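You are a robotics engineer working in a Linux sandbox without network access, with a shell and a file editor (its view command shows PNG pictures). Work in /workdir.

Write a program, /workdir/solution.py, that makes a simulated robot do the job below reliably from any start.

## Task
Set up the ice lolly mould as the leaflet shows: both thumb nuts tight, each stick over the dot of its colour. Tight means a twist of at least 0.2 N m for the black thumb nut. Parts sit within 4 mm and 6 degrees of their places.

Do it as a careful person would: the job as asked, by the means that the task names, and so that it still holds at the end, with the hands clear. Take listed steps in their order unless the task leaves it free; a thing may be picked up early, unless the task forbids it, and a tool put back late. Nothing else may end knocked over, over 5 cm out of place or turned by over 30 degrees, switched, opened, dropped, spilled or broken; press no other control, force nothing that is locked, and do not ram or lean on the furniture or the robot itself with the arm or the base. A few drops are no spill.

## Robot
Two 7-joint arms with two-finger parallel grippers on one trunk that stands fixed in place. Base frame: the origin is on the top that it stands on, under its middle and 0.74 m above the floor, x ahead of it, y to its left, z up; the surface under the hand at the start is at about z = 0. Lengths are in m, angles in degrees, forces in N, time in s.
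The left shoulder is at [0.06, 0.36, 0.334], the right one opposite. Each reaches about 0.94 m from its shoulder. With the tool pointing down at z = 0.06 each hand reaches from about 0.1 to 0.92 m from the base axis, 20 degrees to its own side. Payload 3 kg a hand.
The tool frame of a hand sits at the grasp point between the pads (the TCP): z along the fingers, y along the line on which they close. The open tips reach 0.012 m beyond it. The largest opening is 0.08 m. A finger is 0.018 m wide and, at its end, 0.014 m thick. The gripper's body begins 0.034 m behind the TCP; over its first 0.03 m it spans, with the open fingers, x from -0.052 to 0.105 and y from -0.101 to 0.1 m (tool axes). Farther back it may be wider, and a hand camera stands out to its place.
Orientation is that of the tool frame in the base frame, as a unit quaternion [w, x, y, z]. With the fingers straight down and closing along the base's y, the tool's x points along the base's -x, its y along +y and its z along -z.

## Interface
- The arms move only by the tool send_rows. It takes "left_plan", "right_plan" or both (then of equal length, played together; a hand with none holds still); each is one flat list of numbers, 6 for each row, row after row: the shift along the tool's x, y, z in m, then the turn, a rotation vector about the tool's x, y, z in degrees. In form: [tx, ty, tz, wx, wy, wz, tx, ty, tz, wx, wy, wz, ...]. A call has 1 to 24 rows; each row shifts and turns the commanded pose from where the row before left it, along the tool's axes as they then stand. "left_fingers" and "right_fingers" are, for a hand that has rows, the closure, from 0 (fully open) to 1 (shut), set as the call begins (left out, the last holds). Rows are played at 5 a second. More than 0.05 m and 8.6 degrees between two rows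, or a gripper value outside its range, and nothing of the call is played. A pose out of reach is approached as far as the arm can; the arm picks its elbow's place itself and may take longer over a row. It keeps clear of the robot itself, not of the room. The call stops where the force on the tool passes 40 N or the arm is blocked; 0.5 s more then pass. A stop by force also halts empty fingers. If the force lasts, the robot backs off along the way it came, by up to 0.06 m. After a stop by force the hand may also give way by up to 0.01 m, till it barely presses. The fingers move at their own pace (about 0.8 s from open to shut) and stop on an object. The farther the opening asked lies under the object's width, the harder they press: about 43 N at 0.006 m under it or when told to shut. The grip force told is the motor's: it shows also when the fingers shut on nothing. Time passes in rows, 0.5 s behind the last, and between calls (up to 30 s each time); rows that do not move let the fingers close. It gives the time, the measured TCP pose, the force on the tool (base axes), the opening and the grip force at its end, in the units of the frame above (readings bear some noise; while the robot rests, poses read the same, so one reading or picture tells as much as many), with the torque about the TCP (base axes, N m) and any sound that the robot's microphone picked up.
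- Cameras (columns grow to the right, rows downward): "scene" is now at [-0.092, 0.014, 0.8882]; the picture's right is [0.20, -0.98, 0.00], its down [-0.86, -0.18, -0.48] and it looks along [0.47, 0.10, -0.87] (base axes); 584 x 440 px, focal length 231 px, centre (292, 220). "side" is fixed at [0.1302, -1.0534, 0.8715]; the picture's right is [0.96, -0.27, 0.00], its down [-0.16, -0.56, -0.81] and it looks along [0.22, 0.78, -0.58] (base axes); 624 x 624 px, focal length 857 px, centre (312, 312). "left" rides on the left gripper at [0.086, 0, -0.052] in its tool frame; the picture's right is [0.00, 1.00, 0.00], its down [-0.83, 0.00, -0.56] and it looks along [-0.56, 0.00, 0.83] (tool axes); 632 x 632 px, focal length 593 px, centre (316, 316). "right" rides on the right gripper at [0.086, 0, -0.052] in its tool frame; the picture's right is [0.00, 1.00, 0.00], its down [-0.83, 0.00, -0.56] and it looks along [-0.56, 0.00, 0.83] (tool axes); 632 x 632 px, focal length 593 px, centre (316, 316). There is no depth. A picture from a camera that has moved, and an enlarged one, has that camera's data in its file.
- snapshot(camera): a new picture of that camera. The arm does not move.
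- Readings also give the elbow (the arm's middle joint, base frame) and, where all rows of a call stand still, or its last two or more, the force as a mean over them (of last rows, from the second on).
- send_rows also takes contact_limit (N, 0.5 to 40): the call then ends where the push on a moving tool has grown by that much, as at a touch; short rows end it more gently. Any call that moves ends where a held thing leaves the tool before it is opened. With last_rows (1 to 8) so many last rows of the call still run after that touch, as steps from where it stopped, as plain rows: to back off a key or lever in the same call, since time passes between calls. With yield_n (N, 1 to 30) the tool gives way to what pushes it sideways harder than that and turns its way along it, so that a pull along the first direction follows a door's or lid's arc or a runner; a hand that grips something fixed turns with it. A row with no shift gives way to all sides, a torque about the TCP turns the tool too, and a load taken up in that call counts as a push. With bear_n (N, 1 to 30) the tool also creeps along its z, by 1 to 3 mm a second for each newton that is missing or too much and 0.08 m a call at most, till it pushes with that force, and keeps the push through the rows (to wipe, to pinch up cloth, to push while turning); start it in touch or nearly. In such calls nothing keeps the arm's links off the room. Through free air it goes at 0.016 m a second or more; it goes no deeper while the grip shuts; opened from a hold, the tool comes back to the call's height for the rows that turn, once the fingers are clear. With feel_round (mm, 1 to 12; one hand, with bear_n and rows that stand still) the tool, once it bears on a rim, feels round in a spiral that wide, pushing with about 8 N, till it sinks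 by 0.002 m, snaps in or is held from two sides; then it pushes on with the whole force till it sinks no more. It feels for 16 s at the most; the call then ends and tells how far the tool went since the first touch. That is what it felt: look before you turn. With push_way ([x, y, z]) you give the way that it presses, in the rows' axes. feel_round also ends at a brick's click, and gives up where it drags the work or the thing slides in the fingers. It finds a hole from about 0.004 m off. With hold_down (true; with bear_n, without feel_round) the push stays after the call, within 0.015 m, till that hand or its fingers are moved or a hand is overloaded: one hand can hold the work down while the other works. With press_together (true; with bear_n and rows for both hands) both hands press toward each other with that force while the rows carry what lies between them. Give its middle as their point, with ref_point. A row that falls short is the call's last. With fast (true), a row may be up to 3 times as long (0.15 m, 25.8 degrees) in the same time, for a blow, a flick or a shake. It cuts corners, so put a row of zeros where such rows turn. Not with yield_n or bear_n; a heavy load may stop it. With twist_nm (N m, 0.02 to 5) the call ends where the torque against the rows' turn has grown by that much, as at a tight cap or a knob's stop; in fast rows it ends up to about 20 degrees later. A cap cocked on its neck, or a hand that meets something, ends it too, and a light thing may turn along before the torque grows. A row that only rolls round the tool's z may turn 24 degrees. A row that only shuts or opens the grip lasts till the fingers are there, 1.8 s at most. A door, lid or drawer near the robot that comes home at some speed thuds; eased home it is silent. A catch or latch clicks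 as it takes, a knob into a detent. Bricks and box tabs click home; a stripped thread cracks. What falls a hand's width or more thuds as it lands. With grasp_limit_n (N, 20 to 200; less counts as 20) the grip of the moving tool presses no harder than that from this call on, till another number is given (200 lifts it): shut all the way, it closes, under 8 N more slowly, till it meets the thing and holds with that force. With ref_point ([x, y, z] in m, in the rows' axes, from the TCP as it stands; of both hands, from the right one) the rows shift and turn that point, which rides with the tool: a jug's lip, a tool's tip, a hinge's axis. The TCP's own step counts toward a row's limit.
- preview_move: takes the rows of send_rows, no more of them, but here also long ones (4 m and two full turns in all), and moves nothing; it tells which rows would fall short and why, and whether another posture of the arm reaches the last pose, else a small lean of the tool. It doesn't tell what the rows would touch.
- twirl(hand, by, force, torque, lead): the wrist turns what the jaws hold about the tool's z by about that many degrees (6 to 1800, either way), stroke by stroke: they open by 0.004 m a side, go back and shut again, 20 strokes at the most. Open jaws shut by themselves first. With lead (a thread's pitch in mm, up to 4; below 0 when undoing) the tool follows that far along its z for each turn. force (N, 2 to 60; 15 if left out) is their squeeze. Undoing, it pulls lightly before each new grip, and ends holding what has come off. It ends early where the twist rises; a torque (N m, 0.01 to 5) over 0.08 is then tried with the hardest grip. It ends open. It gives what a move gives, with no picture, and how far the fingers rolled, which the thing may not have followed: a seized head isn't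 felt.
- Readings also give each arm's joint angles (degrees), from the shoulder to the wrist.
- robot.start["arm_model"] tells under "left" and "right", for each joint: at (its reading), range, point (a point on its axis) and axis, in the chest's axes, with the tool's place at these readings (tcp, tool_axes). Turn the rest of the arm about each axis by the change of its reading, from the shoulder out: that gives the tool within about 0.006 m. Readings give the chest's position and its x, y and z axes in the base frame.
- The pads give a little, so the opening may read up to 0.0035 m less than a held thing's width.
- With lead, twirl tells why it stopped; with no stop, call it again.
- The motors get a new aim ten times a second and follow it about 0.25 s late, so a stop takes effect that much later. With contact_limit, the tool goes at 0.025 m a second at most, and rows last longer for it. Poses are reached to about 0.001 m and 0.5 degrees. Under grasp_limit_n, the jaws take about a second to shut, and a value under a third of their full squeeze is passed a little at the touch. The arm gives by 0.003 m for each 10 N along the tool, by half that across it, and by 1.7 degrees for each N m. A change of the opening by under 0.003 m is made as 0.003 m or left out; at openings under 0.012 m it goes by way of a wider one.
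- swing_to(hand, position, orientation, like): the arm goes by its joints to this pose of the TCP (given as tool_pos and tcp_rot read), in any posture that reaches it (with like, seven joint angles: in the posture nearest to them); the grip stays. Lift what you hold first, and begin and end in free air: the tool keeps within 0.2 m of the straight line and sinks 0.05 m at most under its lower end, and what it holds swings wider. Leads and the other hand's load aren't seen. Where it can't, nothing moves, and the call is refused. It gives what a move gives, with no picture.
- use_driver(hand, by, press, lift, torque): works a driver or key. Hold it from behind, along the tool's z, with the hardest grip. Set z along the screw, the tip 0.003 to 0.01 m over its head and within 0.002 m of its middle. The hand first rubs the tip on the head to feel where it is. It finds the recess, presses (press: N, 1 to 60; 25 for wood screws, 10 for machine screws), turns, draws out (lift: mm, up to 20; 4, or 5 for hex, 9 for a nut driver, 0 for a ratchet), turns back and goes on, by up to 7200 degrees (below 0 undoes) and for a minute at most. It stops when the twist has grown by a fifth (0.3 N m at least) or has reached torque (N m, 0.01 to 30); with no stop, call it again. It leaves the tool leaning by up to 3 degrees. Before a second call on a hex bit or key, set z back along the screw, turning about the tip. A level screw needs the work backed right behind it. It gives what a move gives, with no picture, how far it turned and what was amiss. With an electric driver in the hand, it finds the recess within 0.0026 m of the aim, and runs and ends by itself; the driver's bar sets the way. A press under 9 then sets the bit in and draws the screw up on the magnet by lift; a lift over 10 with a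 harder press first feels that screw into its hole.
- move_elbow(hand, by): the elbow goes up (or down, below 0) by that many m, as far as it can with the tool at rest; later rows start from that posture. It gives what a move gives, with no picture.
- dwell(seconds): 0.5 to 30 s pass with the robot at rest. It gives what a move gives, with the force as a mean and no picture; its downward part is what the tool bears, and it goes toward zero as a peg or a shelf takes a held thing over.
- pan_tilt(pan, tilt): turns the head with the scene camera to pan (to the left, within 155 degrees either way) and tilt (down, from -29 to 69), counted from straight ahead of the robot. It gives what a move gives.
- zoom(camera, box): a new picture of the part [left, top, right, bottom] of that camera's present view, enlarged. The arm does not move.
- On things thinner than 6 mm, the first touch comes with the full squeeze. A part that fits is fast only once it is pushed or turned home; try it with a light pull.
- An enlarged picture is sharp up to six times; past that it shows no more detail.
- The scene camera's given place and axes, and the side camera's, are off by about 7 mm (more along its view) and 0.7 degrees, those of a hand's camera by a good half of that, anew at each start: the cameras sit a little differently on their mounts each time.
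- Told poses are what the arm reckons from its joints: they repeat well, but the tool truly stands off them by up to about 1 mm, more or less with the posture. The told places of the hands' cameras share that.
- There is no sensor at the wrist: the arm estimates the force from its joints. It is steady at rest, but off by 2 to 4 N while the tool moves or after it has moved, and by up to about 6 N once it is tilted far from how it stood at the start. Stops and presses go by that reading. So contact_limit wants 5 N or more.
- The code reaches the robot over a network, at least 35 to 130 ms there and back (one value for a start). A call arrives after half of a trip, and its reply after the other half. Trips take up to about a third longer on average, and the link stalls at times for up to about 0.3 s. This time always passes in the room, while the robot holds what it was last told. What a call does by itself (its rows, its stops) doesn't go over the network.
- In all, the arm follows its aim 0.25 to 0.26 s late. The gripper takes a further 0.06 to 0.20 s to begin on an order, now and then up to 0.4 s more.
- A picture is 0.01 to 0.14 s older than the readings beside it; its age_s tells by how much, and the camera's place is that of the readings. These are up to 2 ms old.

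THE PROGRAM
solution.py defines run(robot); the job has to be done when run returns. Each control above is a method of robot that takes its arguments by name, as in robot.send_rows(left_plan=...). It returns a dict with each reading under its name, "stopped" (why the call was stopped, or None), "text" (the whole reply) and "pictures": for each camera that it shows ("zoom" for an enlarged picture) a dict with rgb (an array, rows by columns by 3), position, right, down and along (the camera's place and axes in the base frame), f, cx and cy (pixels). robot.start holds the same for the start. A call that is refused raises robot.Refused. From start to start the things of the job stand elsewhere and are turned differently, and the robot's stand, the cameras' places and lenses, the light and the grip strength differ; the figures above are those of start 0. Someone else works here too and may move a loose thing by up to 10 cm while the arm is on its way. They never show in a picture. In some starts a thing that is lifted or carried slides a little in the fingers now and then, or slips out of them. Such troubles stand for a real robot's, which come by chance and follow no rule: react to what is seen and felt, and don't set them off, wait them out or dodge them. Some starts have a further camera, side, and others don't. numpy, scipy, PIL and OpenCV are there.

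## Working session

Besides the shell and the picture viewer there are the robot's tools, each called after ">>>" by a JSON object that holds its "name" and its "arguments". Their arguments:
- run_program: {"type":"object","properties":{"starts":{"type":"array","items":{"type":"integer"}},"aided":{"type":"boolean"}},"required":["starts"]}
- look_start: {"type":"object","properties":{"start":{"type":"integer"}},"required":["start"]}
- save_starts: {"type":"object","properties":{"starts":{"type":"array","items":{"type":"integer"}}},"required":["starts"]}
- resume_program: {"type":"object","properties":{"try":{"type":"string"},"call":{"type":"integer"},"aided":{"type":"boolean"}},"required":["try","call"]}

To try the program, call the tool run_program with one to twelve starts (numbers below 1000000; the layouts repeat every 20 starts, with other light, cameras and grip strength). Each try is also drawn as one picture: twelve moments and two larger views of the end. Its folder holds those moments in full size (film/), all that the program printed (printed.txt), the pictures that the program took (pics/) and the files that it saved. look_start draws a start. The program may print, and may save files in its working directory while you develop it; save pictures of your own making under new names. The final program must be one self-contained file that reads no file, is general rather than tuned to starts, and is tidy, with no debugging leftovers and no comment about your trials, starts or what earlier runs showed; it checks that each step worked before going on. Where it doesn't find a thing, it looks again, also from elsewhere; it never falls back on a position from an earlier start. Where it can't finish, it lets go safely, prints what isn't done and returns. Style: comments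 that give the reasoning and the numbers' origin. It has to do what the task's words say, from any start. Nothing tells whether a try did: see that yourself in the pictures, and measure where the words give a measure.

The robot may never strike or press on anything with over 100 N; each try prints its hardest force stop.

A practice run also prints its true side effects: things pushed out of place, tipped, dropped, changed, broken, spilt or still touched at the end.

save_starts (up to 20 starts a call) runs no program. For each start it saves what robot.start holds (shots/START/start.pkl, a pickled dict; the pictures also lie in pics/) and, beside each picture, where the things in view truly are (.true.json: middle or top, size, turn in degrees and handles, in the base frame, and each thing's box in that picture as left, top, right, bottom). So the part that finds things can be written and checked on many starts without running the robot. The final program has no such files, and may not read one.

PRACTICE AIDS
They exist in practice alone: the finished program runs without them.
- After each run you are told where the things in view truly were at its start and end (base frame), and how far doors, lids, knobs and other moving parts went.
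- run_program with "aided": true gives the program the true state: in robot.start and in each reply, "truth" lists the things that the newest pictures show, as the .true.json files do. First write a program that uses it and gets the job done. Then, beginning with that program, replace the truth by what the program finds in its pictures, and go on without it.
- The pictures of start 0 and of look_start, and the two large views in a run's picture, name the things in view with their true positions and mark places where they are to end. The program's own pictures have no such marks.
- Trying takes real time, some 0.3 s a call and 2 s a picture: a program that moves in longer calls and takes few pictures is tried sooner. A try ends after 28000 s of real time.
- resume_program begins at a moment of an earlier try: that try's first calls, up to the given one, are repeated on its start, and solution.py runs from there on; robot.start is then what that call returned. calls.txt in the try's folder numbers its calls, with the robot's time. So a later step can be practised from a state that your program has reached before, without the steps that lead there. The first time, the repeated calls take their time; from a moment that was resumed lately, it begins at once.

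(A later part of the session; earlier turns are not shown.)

```bash
cd /workdir && cat src/p3*.py src/p4*.py
```

```text
# ---------------------------------------------------------------- the arms

BENCH = ((-0.05, -0.9), (0.70, 0.9))    # from the arms' feet to the trunking on the wall
DOWN = pose(pitch=180)                  # the tool with its fingers straight down
# The hand camera as drawn: 0.0864 m out, 0.052 m back, leaning in by 34.2 degrees.
LEAN = 34.22
MOUNT = pose(0.0864, 0, -0.052, pitch=-LEAN) @ pose(yaw=90)
# Shoulder to elbow to wrist to TCP with all joints at zero, from arm_model's points.
UPPER_ARM, FOREARM = np.array([0.0825, 0, 0.316]), np.array([-0.0825, 0, 0.384])
WRIST = np.array([-0.088, 0, 0.207])
OPEN = 0.08


class Trouble(Exception):
    """A step did not work out; it may be tried again after a new look."""


def finger_solids(gap):
    """The fingers as the hand camera sees them, in the tool's frame."""
    return [np.array([(x, side * (gap / 2 + y), z) for x in (-0.0105, 0.0105)
                      for y, z in ((0, 0.013), (0.016, 0.013), (0, -0.034), (0.034, -0.034))])
            for side in (-1, 1)]


@functools.cache
def hand_boxes(gap):
    """Low and high corners of boxes around the hand, in the tool's frame."""
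    g = gap / 2
    return np.array([
        ((-0.009, g, -0.010), (0.009, g + 0.015, 0.012)),           # finger tips
        ((-0.009, -g - 0.015, -0.010), (0.009, -g, 0.012)),
        ((-0.011, g, -0.034), (0.011, g + 0.026, -0.010)),          # finger roots
        ((-0.011, -g - 0.026, -0.034), (0.011, -g, -0.010)),
        ((-0.023, -0.102, -0.070), (0.023, 0.102, -0.034)),         # palm
        ((-0.032, -0.102, -0.100), (0.032, 0.102, -0.070)),
        ((-0.052, -0.025, -0.125), (0.118, 0.025, -0.042)),         # camera and its clamp
        ((-0.047, -0.095, -0.160), (0.047, 0.095, -0.100))])        # last link


def balls(a, b, radius):
    """Balls (x, y, z, radius) that fill a rod from a to b."""
    span = np.subtract(b, a)
    count = int(norm(span) / 0.03) + 2
    rod = np.full((count, 4), radius)
    rod[:, :3] = a + np.arange(count)[:, None] / (count - 1) * span
    return rod


# The head's mast leans back from a bracket on a round foot between the arms.
MAST = np.vstack([balls((0, 0, 0.11), (-0.16, 0, 0.85), 0.025),
                  balls((-0.08, 0, 0.08), (0.04, 0, 0.08), 0.036),
                  balls((0, 0, 0.01), (0, 0, 0.04), 0.055)])


class Arm:
    def __init__(self, robot, readings, side):
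        self.robot, self.readings, self.side = robot, readings, side
        model = robot.start["arm_model"][side]
        self.shoulder = np.add(robot.start["chest position"], model["point"][0])
        self.column = balls(self.shoulder * (1, 1, 0), self.shoulder, 0.075)
        self.low, self.high = np.array(model["range"], float).T
        self.out = 1 if side == "left" else -1
        # The left arm is the right one's mirror image: its rolling joints count backwards.
        self.signs = np.where(np.arange(7) % 2, 1, -self.out)
        self.mount = MOUNT
        self.barred = []            # poses that the robot would not or could not reach
        self.aim = self.tool        # the commanded pose, from which rows count
        self.held = self.grasp = self.width = None      # grasp: the tool in held's frame
        # Out to its own side and high, where it hides nothing and hinders nothing.
        self.rest = self.signs * (60 * self.out, -20, 0, 125, 0, 75, 0)

    def read(self, name):
        return np.array(self.readings[f"{self.side}_{name}"], float)

    @property
    def tool(self):
        return rigid(Rotation.from_quat(np.roll(self.read("tcp_rot"), -1)).as_matrix(),
                     self.read("tool_pos"))

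    @property
    def joints(self):
        return self.read("joint angles")

    @property
    def gap(self):
        return float(self.read("finger_gap"))

    def forward(self, joints):
        """The tool's pose at these joint angles, and balls that fill the moving links."""
        q = joints * self.signs
        R = turn(2, q[0]) @ turn(1, q[1]) @ turn(2, q[2])
        elbow = self.shoulder + R @ UPPER_ARM
        R = R @ turn(1, q[3])
        wrist, elbow_axis = elbow + R @ FOREARM, R[:, 1]
        R = R @ turn(2, q[4]) @ turn(1, q[5])
        tool = rigid(R @ turn(2, q[6]), wrist + R @ WRIST)
        return tool, np.vstack([balls(elbow - 0.05 * elbow_axis, elbow + 0.05 * elbow_axis, 0.065),
                                balls(elbow, wrist, 0.07),
                                balls(wrist - 0.055 * R[:, 1], wrist + 0.055 * R[:, 1], 0.055),
                                balls(*apply(tool, [(0, 0, -0.17), (0, 0, -0.25)]), 0.05)])

    def postures(self, tool):
        """All joint angles that reach a pose, in closed form for each angle of joint 7."""
        q7 = np.arange(self.low[6], self.high[6], 1.5) * self.signs[6]
        R6 = tool[:3, :3] @ turn(2, -q7)
        span = tool[:3, 3] - R6 @ WRIST - self.shoulder
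        with np.errstate(invalid="ignore"):
            # The span from shoulder to wrist sets the elbow by the law of cosines.
            bend = np.arccos(((span ** 2).sum(1) - UPPER_ARM @ UPPER_ARM - FOREARM @ FOREARM)
                             / (2 * norm(UPPER_ARM) * norm(FOREARM)))
            q4 = np.degrees(bend + np.arctan2(*UPPER_ARM[::2]) - np.arctan2(*FOREARM[::2]))
            # Joints 5 and 6 turn that span as the hand sees it into the forearm's.
            u = turn(1, -q4) @ UPPER_ARM + FOREARM
            v = np.einsum("nji,nj->ni", R6, span)
            first = np.arcsin(-v[:, 1] / u[:, 0])
            found = []
            for q5 in (first, np.pi - first):
                q6 = np.arctan2(u[:, 0] * np.cos(q5), u[:, 2]) - np.arctan2(v[:, 0], v[:, 2])
                q5, q6 = np.degrees([q5, q6])
                R = R6 @ turn(1, -q6) @ turn(2, -q5) @ turn(1, -q4)
                q1, q2, q3 = np.degrees([np.arctan2(R[:, 1, 2], R[:, 0, 2]), np.arccos(R[:, 2, 2]),
                                         np.arctan2(R[:, 2, 1], -R[:, 2, 0])])
                found += [np.stack([q1, q2, q3, q4, q5, q6, q7], 1),
                          np.stack([q1 + 180, -q2, q3 + 180, q4, q5, q6, q7], 1)]
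            q = np.vstack(found) * self.signs
            q[:, :6] = (q[:, :6] + 180) % 360 - 180
        return q[np.isfinite(q).all(1)]

    def strain(self, q):
        """How awkward postures are: near a joint's end, stretched, or twisted."""
        room = np.minimum(q - self.low, self.high - q)
        room[..., 3] = np.minimum(room[..., 3], q[..., 3] - 30)     # straight at 27 degrees
        room[..., 5] = np.minimum(room[..., 5], q[..., 5] + 5)      # wrist singular at 0
        cost = (((16 - room).clip(0) / 8) ** 2).sum(-1)
        cost += (q[..., 2] / 70) ** 2 + (q[..., 4] / 110) ** 2 + ((100 - q[..., 3]).clip(0) / 40) ** 2
        return np.where(room.min(-1) > 5, cost, np.inf)

    def body(self, joints):
        """Balls that fill the whole arm in a posture."""
        q = joints * self.signs
        R = turn(2, q[0]) @ turn(1, q[1])
        tool, links = self.forward(joints)
        return np.vstack([self.column, links,
                          balls(self.shoulder - 0.08 * R[:, 1], self.shoulder + 0.08 * R[:, 1], 0.07),
                          balls(self.shoulder, self.shoulder + R @ turn(2, q[2]) @ UPPER_ARM, 0.07),
                          balls(*apply(tool, [(0, 0, -0.07), (0, 0, -0.1)]), 0.11)])

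    def call(self, control, **arguments):
        """Send a control and keep its readings.  Notices a part that has gone."""
        try:
            reply = getattr(self.robot, control)(**arguments)
        except self.robot.Refused as refusal:
            raise Trouble(f"{control} was refused: {refusal}") from None
        self.readings.update(reply)
        if self.held and (self.gap < 0.3 * self.width or "left the tool" in (reply["stopped"] or "")):
            name, self.held, self.aim = self.held.shape.name, None, self.tool
            raise Trouble(f"the {name} slipped out of the fingers")
        return reply

    def rows(self, start, end, count):
        """Equal rows along the straight line between two poses."""
        step = rotvec(inv(start) @ end) / count
        shift = (end[:3, 3] - start[:3, 3]) / count
        R, spin = start[:3, :3], Rotation.from_rotvec(step, degrees=True).as_matrix()
        rows = []
        for _ in range(count):
            rows += [*map(float, shift @ R), *map(float, step)]
            R = R @ spin
        return rows

    def can_go(self, *poses):
        """Whether the robot itself finds these straight moves in reach."""
        path = [self.aim, *poses]
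        rows = sum((self.rows(a, b, 4) for a, b in zip(path, poses)), [])
        return "fall short" not in self.robot.preview_move(**{f"{self.side}_plan": rows})["text"]

    def line(self, goal, speed=0.15, touch=None):
        """Go straight to a pose.  With touch (N), stop at a contact and return False."""
        distance, angle = apart(self.aim, goal)
        left = int(max(1, np.ceil(distance / (0.2 * speed)), np.ceil(angle / 7)))   # 0.2 s a row
        limit = {"contact_limit": touch} if touch else {}
        while left:
            start, count = self.aim, min(left, 24)
            rows = self.rows(start, goal, left)[:6 * count]
            reply = self.call("send_rows", **{f"{self.side}_plan": rows}, **limit)
            for row in np.reshape(rows, (-1, 6)):
                self.aim = self.aim @ nudge(row)
            left -= count
            if touch and reply["stopped"] and "as much as was asked" in reply["stopped"]:
                # The commanded pose stays on the line, as far along as the tool got.
                way = goal[:3, 3] - start[:3, 3]
                done = np.clip((self.tool - start)[:3, 3] @ way / (way @ way + 1e-12), 0, 1)
                self.aim = start @ nudge(done * np.array(self.rows(start, goal, 1)))
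                return False
            if reply["stopped"] or not near(self.tool, self.aim, 0.008, 3):
                self.aim = self.tool
                self.barred.append(goal)
                raise Trouble(f"the {self.side} arm fell short: {reply['stopped']}")
        return True

    def swing(self, joints):
        """Go by the joints to a posture."""
        goal = self.forward(joints)[0]
        quaternion = np.roll(Rotation.from_matrix(goal[:3, :3]).as_quat(), 1)
        self.barred.append(goal)
        reply = self.call("swing_to", hand=self.side, position=goal[:3, 3].tolist(),
                          orientation=quaternion.tolist(), like=[*map(float, joints)])
        self.aim = goal
        if reply["stopped"] or not near(self.tool, goal, 0.008, 3):
            self.aim = self.tool
            raise Trouble(f"the {self.side} arm fell short: {reply['stopped']}")
        self.barred.pop()

    def fingers(self, gap, force=200):
        """Drive the fingers to an opening; 200 N stands for no limit."""
        self.call("send_rows", grasp_limit_n=force,
                  **{f"{self.side}_plan": [0.0] * 6,
                     f"{self.side}_fingers": float(np.clip(1 - gap / OPEN, 0, 1))})

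    def look(self):
        # A picture is older than its readings, so let the arm come to rest first.
        self.call("send_rows", **{f"{self.side}_plan": [0.0] * 6})
        return View(self.robot.snapshot(camera=self.side)["pictures"][self.side], self)


# ---------------------------------------------------------------- planning moves

CORNERS = grid((0, 1), (0, 1), (0, 1))


def outside(boxes, points):
    """Each point's distance from the nearest of the boxes."""
    p, boxes = np.ascontiguousarray(points.T), boxes[..., None]
    beyond = np.maximum(np.maximum(boxes[:, 0] - p, p - boxes[:, 1]), 0)
    return np.sqrt((beyond ** 2).sum(1).min(0))


def box_room(boxes, where, clutter):
    """The least distance of boxes from the clutter, up to 0.03 m, and their corners."""
    corners = apply(where, np.where(CORNERS[:, None], boxes[:, 0], boxes[:, 1]).reshape(-1, 3))
    low, high = corners.min(0) - 0.03, corners.max(0) + 0.03
    close = clutter[slice(*np.searchsorted(clutter[:, 1], (low[1], high[1])))]
    close = close[(close[:, 2] > low[2]) & (close[:, 0] > low[0]) & (close[:, 0] < high[0])]
    return outside(boxes, (close - where[:3, 3]) @ where[:3, :3]).min(initial=0.03), corners


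def load_room(shape, where, clutter):
    return box_room(shape.box[None], where, clutter)[0]


class Bench:
    """What stands where, and how the arms get about without touching it."""

    def __init__(self, robot):
        self.robot = robot
        readings = dict(robot.start)
        self.arms = [Arm(robot, readings, side) for side in ("left", "right")]
        self.things = []
        # What of the robot stands still while one arm works.  The controller wants
        # about 0.01 m between its own links.
        self.still = {arm: np.vstack([MAST, self.other(arm).body(self.other(arm).rest)])
                      + (0, 0, 0, 0.01) for arm in self.arms}

    def other(self, arm):
        return self.arms[arm is self.arms[0]]

    def all(self, *shapes):
        return [thing for thing in self.things if thing.shape in shapes]

    def clutter(self, but=()):
        """Points on everything that the hand must not touch, in the order of their y."""
        but = [*but, *(arm.held for arm in self.arms)]
        points = np.vstack([np.zeros((0, 3))] + [apply(thing.pose, thing.shape.skin)
                                                 for thing in self.things if thing not in but])
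        return np.asfortranarray(points[np.argsort(points[:, 1])])

    def floor(self, points):
        """The height of the table, or of the board on it, under each point."""
        height = np.zeros(np.shape(points)[:-1])
        for board in self.all(TRAY, HOLDER):
            over = np.abs(apply(inv(board.pose), points)) < board.shape.box[1]
            height = np.where(over[..., 0] & over[..., 1], BOARD_Z, height)
        return height

    def hand_room(self, tool, gap, clutter):
        """The hand's least distance from things, table and wall, counted up to 0.03 m."""
        room, corners = box_room(hand_boxes(gap), tool, clutter)
        return min(room, (corners[:, 2] - self.floor(corners)).min(), BENCH[1][0] - corners[:, 0].max())

    def own_room(self, arm, tool, gap):
        """The hand's least distance from the rest of the robot."""
        spots = np.vstack([self.still[arm], arm.column + (0, 0, 0, 0.01)])
        return (outside(hand_boxes(gap), apply(inv(tool), spots[:, :3])) - spots[:, 3]).min()

    def link_room(self, arm, joints, clutter):
        """The least distance of the arm's links from all of these."""
        links = arm.forward(joints)[1]
        low, high = links[:, :3].min(0) - 0.11, links[:, :3].max(0) + 0.11
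        close = clutter[(clutter[:, 2] > low[2]) & (clutter[:, 0] < high[0])]
        spots = np.vstack([self.still[arm], np.c_[close, np.zeros(len(close))]])
        gaps = cdist(links[:, :3], spots[:, :3]) - links[:, 3:] - spots[:, 3]
        return min(gaps.min(), (links[:, 2] - links[:, 3]).min(),
                   BENCH[1][0] - (links[:, 0] + links[:, 3]).max())

    def reach(self, arm, poses, gap, clutter):
        """The cost of going straight through these poses, and the posture to begin in."""
        if (any(self.hand_room(tool, gap, clutter) < 0.0004 for tool in poses[::-1])
                or any(near(tool, barred, 0.01, 5) for barred in arm.barred for tool in poses)):
            return np.inf, None
        own = min(self.own_room(arm, tool, gap) for tool in poses)
        if own < 0 or not np.isfinite(arm.strain(arm.postures(poses[-1]))).any():
            return np.inf, None
        q = arm.postures(poses[0])
        cost = arm.strain(q)
        chain, cost = [q[cost < 10]], cost[cost < 10]
        for tool in poses[1:]:      # the arm takes the nearest posture; a jump means there is none
            q = arm.postures(tool)
            if not len(q) or not np.isfinite(cost).any():
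                return np.inf, None
            q = q[cdist(chain[-1], q).argmin(1)]
            jump = np.abs(q - chain[-1]).max(1)
            cost = np.maximum(cost, arm.strain(q) + ((jump - 25).clip(0) / 10) ** 2)
            chain.append(q)
        best = np.inf, None
        cost = cost + (max(0, 0.04 - own) / 0.02) ** 2
        for i in np.argsort(cost)[::2]:
            if cost[i] > min(best[0] - 0.1, 10):
                break
            links = min(self.link_room(arm, q[i], clutter) for q in (chain[0], chain[-1]))
            total = cost[i] + (max(0, 0.04 - links) / 0.02) ** 2
            if links > 0.005 and total < best[0]:
                best = total, chain[0][i]
        return best

    def room_at(self, arm, joints, clutter):
        """The least distance of arm, hand and load from anything, in one posture."""
        tool = arm.forward(joints)[0]
        return min(self.hand_room(tool, arm.gap, clutter), self.own_room(arm, tool, arm.gap),
                   self.link_room(arm, joints, clutter),
                   load_room(arm.held.shape, tool @ inv(arm.grasp), clutter) if arm.held else 1)

    def route(self, arm, goal):
        """Postures to swing through, so that the way to the goal is clear."""
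        clutter, start = self.clutter(), arm.joints

        def clear(a, b, margin):
            ends = [arm.forward(q)[0][:3, 3] for q in (a, b)]
            for t in np.array([8, 4, 12, 2, 14, 6, 10, 1, 15, 3, 13, 5, 11, 7, 9]) / 16:
                q = a + t * (b - a)
                tcp = arm.forward(q)[0][:3, 3]
                # swing_to's own bounds are 0.2 m off the line and 0.05 m down.
                if (norm(tcp - (1 - t) * ends[0] - t * ends[1]) > 0.16
                        or tcp[2] < min(ends[0][2], ends[1][2]) - 0.04
                        or self.room_at(arm, q, clutter) < margin):
                    return False
            return True

        # Leaning the shoulder back lifts the hand and bending the elbow draws it in.
        # The arm's turn, its stretch and the hand's roll may each be done early or late.
        vias = []
        for (lift, bend), (turned, stretched), rolled, twist in itertools.product(
                ((0, 0), (15, 0), (20, 20), (15, -15), (30, 0), (0, -25), (40, 25), (30, -20)),
                ((0.5, 0.5), (0.5, 0.2), (0.5, 0.8), (0.25, 0.25), (0.75, 0.75), (0, 0), (1, 1)),
                (0.5, 1, 0), (1, 0)):
            via = start + np.array([turned, stretched] * 3 + [rolled]) * (goal - start)
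            via = via * (1, 1, twist, 1, twist, 1, 1) + (0, -lift, 0, bend, 0, lift - bend, 0)
            if np.isfinite(arm.strain(via)):
                vias.append(via)
        most = min(0.028, *(self.room_at(arm, q, clutter) for q in (start, goal)))
        for margin in (most - 0.003, min(most - 0.003, 0.008)):
            if clear(start, goal, margin):
                return [goal]
            firsts, lasts = [], []
            for via in vias:
                first, last = clear(start, via, margin), clear(via, goal, margin)
                if first and last:
                    return [via, goal]
                firsts, lasts = firsts + [via] * first, lasts + [via] * last
            for first, last in itertools.product(firsts[::4], lasts[::4]):
                if clear(first, last, margin):
                    return [first, last, goal]
        arm.barred.append(arm.forward(goal)[0])
        raise Trouble(f"the {arm.side} arm has no clear way")

    def travel(self, arm, joints):
        """Swing to a posture, after the other arm has made room."""
        idle = self.other(arm)
        if np.abs(idle.joints - idle.rest)[[0, 1, 3]].max() > 15 and joints is not arm.rest:
            self.travel(idle, idle.rest)
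        for posture in self.route(arm, joints):
            arm.swing(posture)

    def go(self, arm, tool):
        """Swing the tool to a pose in free air; False if it is out of reach."""
        joints = self.reach(arm, [tool], arm.gap, self.clutter())[1]
        if joints is not None:
            self.travel(arm, joints)
        return joints is not None

    def draw_back(self, arm):
        """Straight up and away from the wall, which a swing's arc could meet."""
        x, y, z = arm.aim[:3, 3]
        arm.line(pose(min(0, 0.48 - x), 0, max(0, 0.36 - z)) @ arm.aim, speed=0.2)


def facing(point, yaw, pitch, distance):
    """The tool pose whose camera looks at a point from that far."""
    R = (pose(yaw=yaw) @ DOWN @ pose(pitch=pitch))[:3, :3]
    return rigid(R, point - R @ apply(MOUNT, (0, 0, distance)))
```

```bash
cd /workdir && cat src/p5*.py
```

```text
# ---------------------------------------------------------------- finding things

# How far a fit may move a thing from its guess: x, y, z, then the turns about them.
ON_ITS_FOOT = (0.01, 0.01, 0.001, 0.1, 0.1, 8)
UNCALIBRATED = (0.015, 0.015, 0.01, 0.5, 0.5, 8)
SURE = 0.7      # the share of its edges that must be seen to believe in a thing


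def best_fit(shape, views, rest, slack, blockers=()):
    """The one pose of a big thing that any of the views shows best, or None."""
    found = []
    for view in views:
        for guess in scan(view, shape, rest, range(0, 180, 2), 1, blockers):
            where, score = fit(shape, guess, [view], slack, 5, blockers)
            shown = view.shows(view.project(apply(where, shape.skin))).mean()
            if score > SURE and shown > 0.6:
                found.append((score * shown, where))
    return max(found, key=lambda entry: entry[0])[1] if found else None


def find_leaflet(scene, views):
    """The leaflet: roughly as the one big patch of print, then by its white border."""
    def on_sheet(up, across):
        return np.stack([0.193 * up, across, 0.265 * up.clip(0)], 1)

    # Print has edges both ways, a table's edge only one.
    busy = np.minimum(*(cv2.blur(np.tanh(np.abs(slope) / 4), (5, 5))
                        for slope in np.gradient(scene.key("dark"))))
    up, across = grid(np.linspace(-0.15, 1.15, 14), np.linspace(-0.25, 0.25, 26)).T
    weight = np.where((np.abs(up - 0.5) < 0.5) & (np.abs(across) < 0.205), 1, -1)
    places = grid(np.arange(0.35, 0.7, 0.01), np.arange(-0.6, 0.6, 0.01), [0])
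    merit = pick(busy, scene.project(places[:, None] + on_sheet(up, across)))[..., 0] @ weight

    # Pairs of points 0.008 m to either side of the lower half of its border.
    border, ways = along(np.array([(0, 0.21), (0, -0.21), (0.33, -0.21), (0.33, 0.21)]), 0.015)
    pairs = [(border + step * ways[:, ::-1] * (-1, 1))[border[:, 0] < 0.16] for step in (0.008, -0.008)]
    pairs = np.array([on_sheet(side[:, 0] / 0.33, side[:, 1]) for side in pairs])
    shifts = np.arange(-0.07, 0.071, 0.007)
    poses = [pose(*places[merit.argmax()] + (x, y, 0), yaw)
             for x, y, yaw in grid(shifts, shifts, range(-12, 13, 3))]
    points = np.array([apply(where, pairs) for where in poses])
    merit = np.zeros(len(poses))
    for view in views:
        uv = view.project(points)
        seen = (view.shows(uv) & ~view.covered(points, view.fingers, 3)).all(1)
        paper, table = (pick(view.key("blue"), uv[:, k])[..., 0] for k in (0, 1))
        merit += (np.tanh((paper - table) / STEP["blue"]) * seen).sum(1)
    return poses[merit.argmax()]


def brightness(view, where, points):
    """Grey values at points of a thing, in rising order (one NaN if none is seen)."""
    grey = np.sort(view.colours(apply(where, points)).mean(1))
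    return grey if len(grey) else np.array([np.nan])


def looks_right(shape, where, view):
    """Whether the colours at a fitted pose are those of the part, not just the edges."""
    if view.aspect(shape, where) is CUP_SIDE:       # a mirror has no colour of its own
        return True
    if shape is CUP:        # the inside mirrors itself and is black, but for some streaks
        inside = brightness(view, where, grid(np.linspace(-0.008, 0.008, 5),
                                              np.linspace(-0.018, 0.018, 9), [0]))
        around = brightness(view, where, along(ring(0.02, 0.031, 0.015, 0), 0.005)[0])
        return len(inside) > 25 and np.percentile(inside, 30) < 0.4 * np.percentile(around, 70)
    if shape is NUT:
        face = brightness(view, where, ring(0.009, 0.009, 0.009, 0))
        around = brightness(view, where, ring(0.024, 0.024, 0.024, -0.008))
        return len(face) > 12 and np.percentile(face, 85) < 0.65 * np.median(around)
    if shape is BAR:        # a much purer blue than the cup holder's
        rgb = view.colours(apply(where, grid(np.linspace(-0.13, 0.13, 27), (-0.01, 0.01), [0])))
        return len(rgb) > 8 and np.median((rgb[:, 2] - rgb[:, 0]) / (rgb[:, 2] + 1)) > 0.4
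    return view.share(apply(where, grid([0], [0], np.linspace(-0.04, -0.005, 8))), shape.key) > 0.6


class Scout(Bench):
    """Finds the things on the bench."""

    def blockers(self, but=()):
        """The solids that may hide something or be taken for it."""
        but = [*but, *(arm.held for arm in self.arms)]
        return [solid for thing in self.things if thing not in but
                and thing.shape not in (TRAY, HOLDER) for solid in thing.solids()]

    def overhead(self, arm, x, height):
        """Three pictures straight down on the arm's half of the bench, from outside in."""
        # At 0.62 m a picture spans 0.66 m, so every spot is in two of them.
        return [arm.look() for y in (0.62, 0.37, 0.12)
                if self.go(arm, facing((x, y * arm.out, 0), 0, LEAN, height))]

    def view_of(self, arm, point, yaw, distance, pitches=(0, 15, -15)):
        """A picture of a point from about this side, or None if the arm can't get there."""
        clutter, options = self.clutter(), []
        for off, pitch in itertools.product((0, -25, 25), pitches):
            cost, joints = self.reach(arm, [facing(point, yaw + off, pitch, distance)], OPEN, clutter)
            options.append((cost + abs(off) / 50 + abs(pitch - pitches[0]) / 15, joints))
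        for cost, joints in sorted(options, key=lambda entry: entry[0])[:2]:
            if np.isfinite(cost):
                try:
                    self.travel(arm, joints)
                    return arm.look()
                except Trouble:
                    continue
        return None

    def calibrate(self, arm, overhead):
        """Find how this hand's camera sits, from pictures of the frame all around.

        An error of the mount turns with the hand while the frame stays put, which
        tells the two apart.  Returns the pictures.
        """
        frame = self.frame
        middle = apply(frame.pose, (0, 0, DECK_Z))
        sides = sorted((heading(frame.pose) + k * 90 + 45 * arm.out + 180) % 360 - 180 - 45 * arm.out
                       for k in range(4))
        views = [self.view_of(arm, middle, yaw, 0.29) for yaw in sides]    # all of it in view
        views = [view for view in views if view]
        for _ in range(2):
            start = arm.mount

            def place(x):
                arm.mount = start @ nudge(x[3:])
                return frame.pose @ pose(x[0], x[1], 0, x[2])

            # The mounts are off by some 4 mm and 0.4 degrees, more along the view.
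            frame.pose, score = settle(FRAME, views + overhead, place,
                                       (0.01, 0.01, 2, 0.004, 0.004, 0.008, 0.5, 0.5, 0.5), 25)
        if score < 0.5 or len(views) < 2:
            arm.mount = MOUNT
            raise Trouble(f"the {arm.side} camera could not be calibrated on the frame")
        return views

    def read_dots(self, views):
        """The dots' colours in the order of PLACES; they are on one long side only."""
        votes = {side: np.zeros((len(PLACES), len(COLOURS))) for side in (-1, 1)}
        for view, side in itertools.product(views, votes):
            if side * apply(inv(self.frame.pose), view.camera[:3, 3])[1] < 0.08:
                continue
            patch = grid((-0.003, 0, 0.003), [side * DOT_Y], DOT_Z + np.array([-0.002, 0, 0.002]))
            shares = np.array([[view.share(apply(self.frame.pose, patch + (x, 0, 0)), colour)
                                for colour in COLOURS] for x in PLACES])
            votes[side] += np.where(shares > 0.5, shares, 0)
        # The bare side mirrors the table and may pass for yellow, but not for all three.
        votes = max(votes.values(), key=lambda v: v.sum(0).min())
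        self.dots = [COLOURS[k] for k in votes.argmax(1)]
        if not votes.max(1).all() or any(self.dots.count(c) != COUNTS[STICKS[c]] for c in COLOURS):
            raise Trouble("the dots on the frame could not be read")

    def table_ends(self, views):
        """How far the table goes to the right and left, by its colour."""
        ends = []
        for arm in self.arms[::-1]:
            own = [view for view in views if view.arm is arm]
            xs = np.arange(0.08, 0.68, 0.01)
            rgb = np.vstack([view.colours(grid(xs, np.arange(-0.4, 0.4, 0.01), [0])) for view in own])
            warmth = (rgb[:, 0] - rgb[:, 2]) / (rgb.sum(1) + 1)
            table = np.median(rgb[warmth > np.median(warmth)], 0)   # all else is grey or blue
            for y in np.arange(0.4, BENCH[1][1], 0.01) * arm.out:   # the arms' feet are on it
                rgb = np.vstack([view.colours(grid(xs, [y], [0])) for view in own])
                alike = (norm(unit(rgb) - unit(table), axis=1) < 0.04) & (rgb.sum(1) > 0.5 * table.sum())
                if alike.sum() <= 0.1 * len(rgb):
                    break
            ends.append(y)
        return ends

    def spot(self, shape, views, around=None):
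        """The poses of all loose parts of one shape that the views show, surest first."""
        blockers = self.blockers(but=self.loose())
        found = []
        for view in views:
            for guess, slack in self.guesses(shape, view, blockers, around):
                where, score = fit(shape, guess, [view], slack, 8, floor=self.floor(guess[:3, 3]) - 0.002)
                if (score > SURE and looks_right(shape, where, view)
                        and self.ends[0] < where[1, 3] < self.ends[1]):
                    found.append((score, where))
        poses = []
        for _, where in sorted(found, key=lambda entry: -entry[0]):
            if all(apart(where, known)[0] > 0.022 for known in poses):
                poses.append(where)
        return poses

    def guesses(self, shape, view, blockers, around):
        """Rough poses of a part in a picture, each with the slack of its fit."""
        if shape in STICKS.values():
            for tray in self.all(TRAY):     # a stick leans in its slot by 3 degrees
                for x, y in TRAY_SLOTS:
                    yield tray.pose @ pose(x, y, 0.086), (0.005, 0.005, 0.0005, 3, 3, 3)
            return
        # On a board, a cup stands 16 mm deep in a pocket and the bar lies on 10 mm rests.
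        extra = {CUP: -0.016, BAR: 0.01, NUT: 0}[shape]
        yaws = {CUP: range(0, 180, 10), BAR: range(0, 180, 2), NUT: [0]}[shape]
        usual = BOARD_Z + extra + shape.depth
        for guess in scan(view, shape, pose(z=usual), yaws, 1 if shape is BAR else 7, blockers, around):
            if not self.floor(guess[:3, 3]):
                eye = view.camera[:3, 3]
                guess[:3, 3] = eye + (guess[:3, 3] - eye) * (shape.depth - eye[2]) / (usual - eye[2])
            yield guess, ON_ITS_FOOT

    def loose(self, *shapes):
        return [thing for thing in self.all(*shapes or COUNTS) if thing.seat is None]

    def take_stock(self, views):
        """Replace what is known of the loose parts by what these pictures show."""
        found = []
        for shape, count in COUNTS.items():
            seated = [thing for thing in self.all(shape) if thing.seat is not None]
            found += [Thing(shape, where) for where in self.spot(shape, views)[:count - len(seated)]]
        self.things = [thing for thing in self.things if thing not in self.loose()] + found
        log('STOCK', *[t.shape.name + fmt(t.pose) for t in self.things if t.seat is None])  #DEV

    def find_boards(self, views):
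        """Locate the cup holder and the tray, which have the same outline."""
        self.things = [thing for thing in self.things if thing.shape not in (TRAY, HOLDER)]
        blockers = self.blockers(but=self.loose())
        where = best_fit(HOLDER, views, pose(z=BOARD_Z), ON_ITS_FOOT, blockers)
        if where is not None:
            self.things.append(Thing(HOLDER, where))
            blockers.append(apply(where, prism(0.14, 0.155, 0, -BOARD_Z, 0)))
        where = best_fit(TRAY, views, pose(z=BOARD_Z), ON_ITS_FOOT, blockers)
        if where is not None:
            # Its slots are all toward one end: the end where the colours are.
            collars = np.array([(x, y, 0.046) for x, y in TRAY_SLOTS])
            self.things.append(Thing(TRAY, max(where, where @ pose(yaw=180), key=lambda T: sum(
                view.share(apply(T, collars), colour) for view in views for colour in COLOURS))))

    def move_frame(self, where):
        """Note a new pose of the frame; what is seated in it goes along."""
        shift = where @ inv(self.frame.pose)
        for thing in self.things:
            if thing is self.frame or thing.seat is not None:
                thing.pose = shift @ thing.pose

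    def review(self):
        """Look the bench over again, since something is not as it was."""
        views = [view for arm in self.arms for view in self.overhead(arm, 0.35, 0.62)]
        old, found = self.frame.pose, []
        seated = self.blockers(but=[thing for thing in self.things if thing.seat is None])
        for guess in [old] + [g for view in views for g in scan(view, FRAME, pose(), range(0, 180, 2), 1)]:
            guess = min(guess, guess @ pose(yaw=180), key=lambda T: apart(T, old)[1])
            found.append(fit(FRAME, guess, views, ON_ITS_FOOT, 8,
                             [apply(guess @ inv(old), solid) for solid in seated]))
        where, score = max(found, key=lambda entry: entry[1])
        log('review frame', fmt(old), fmt(where), score)  #DEV
        if score > 0.5:
            self.move_frame(level(where, 0))
        self.find_boards(views)
        self.take_stock(views)

    def survey(self):
        """Look the bench over, calibrate both hand cameras and read the dots."""
        for arm in self.arms:
            self.draw_back(arm)
        for arm in self.arms:
            self.travel(arm, arm.rest)
        scene = View(self.robot.snapshot(camera="scene")["pictures"]["scene"])
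        views = [view for arm in self.arms for view in self.overhead(arm, 0.35, 0.62)]
        self.things = [Thing(LEAFLET, find_leaflet(scene, views))]
        where = best_fit(FRAME, views, pose(), UNCALIBRATED, self.blockers())
        if where is None:
            raise Trouble("the mould's frame was not found")
        self.frame = Thing(FRAME, level(where, 0))
        self.things.append(self.frame)
        self.read_dots([view for arm in self.arms[::-1]
                        for view in self.calibrate(arm, [v for v in views if v.arm is arm])])
        self.ends = self.table_ends(views)
        self.find_boards(views)
        self.take_stock(views)
```

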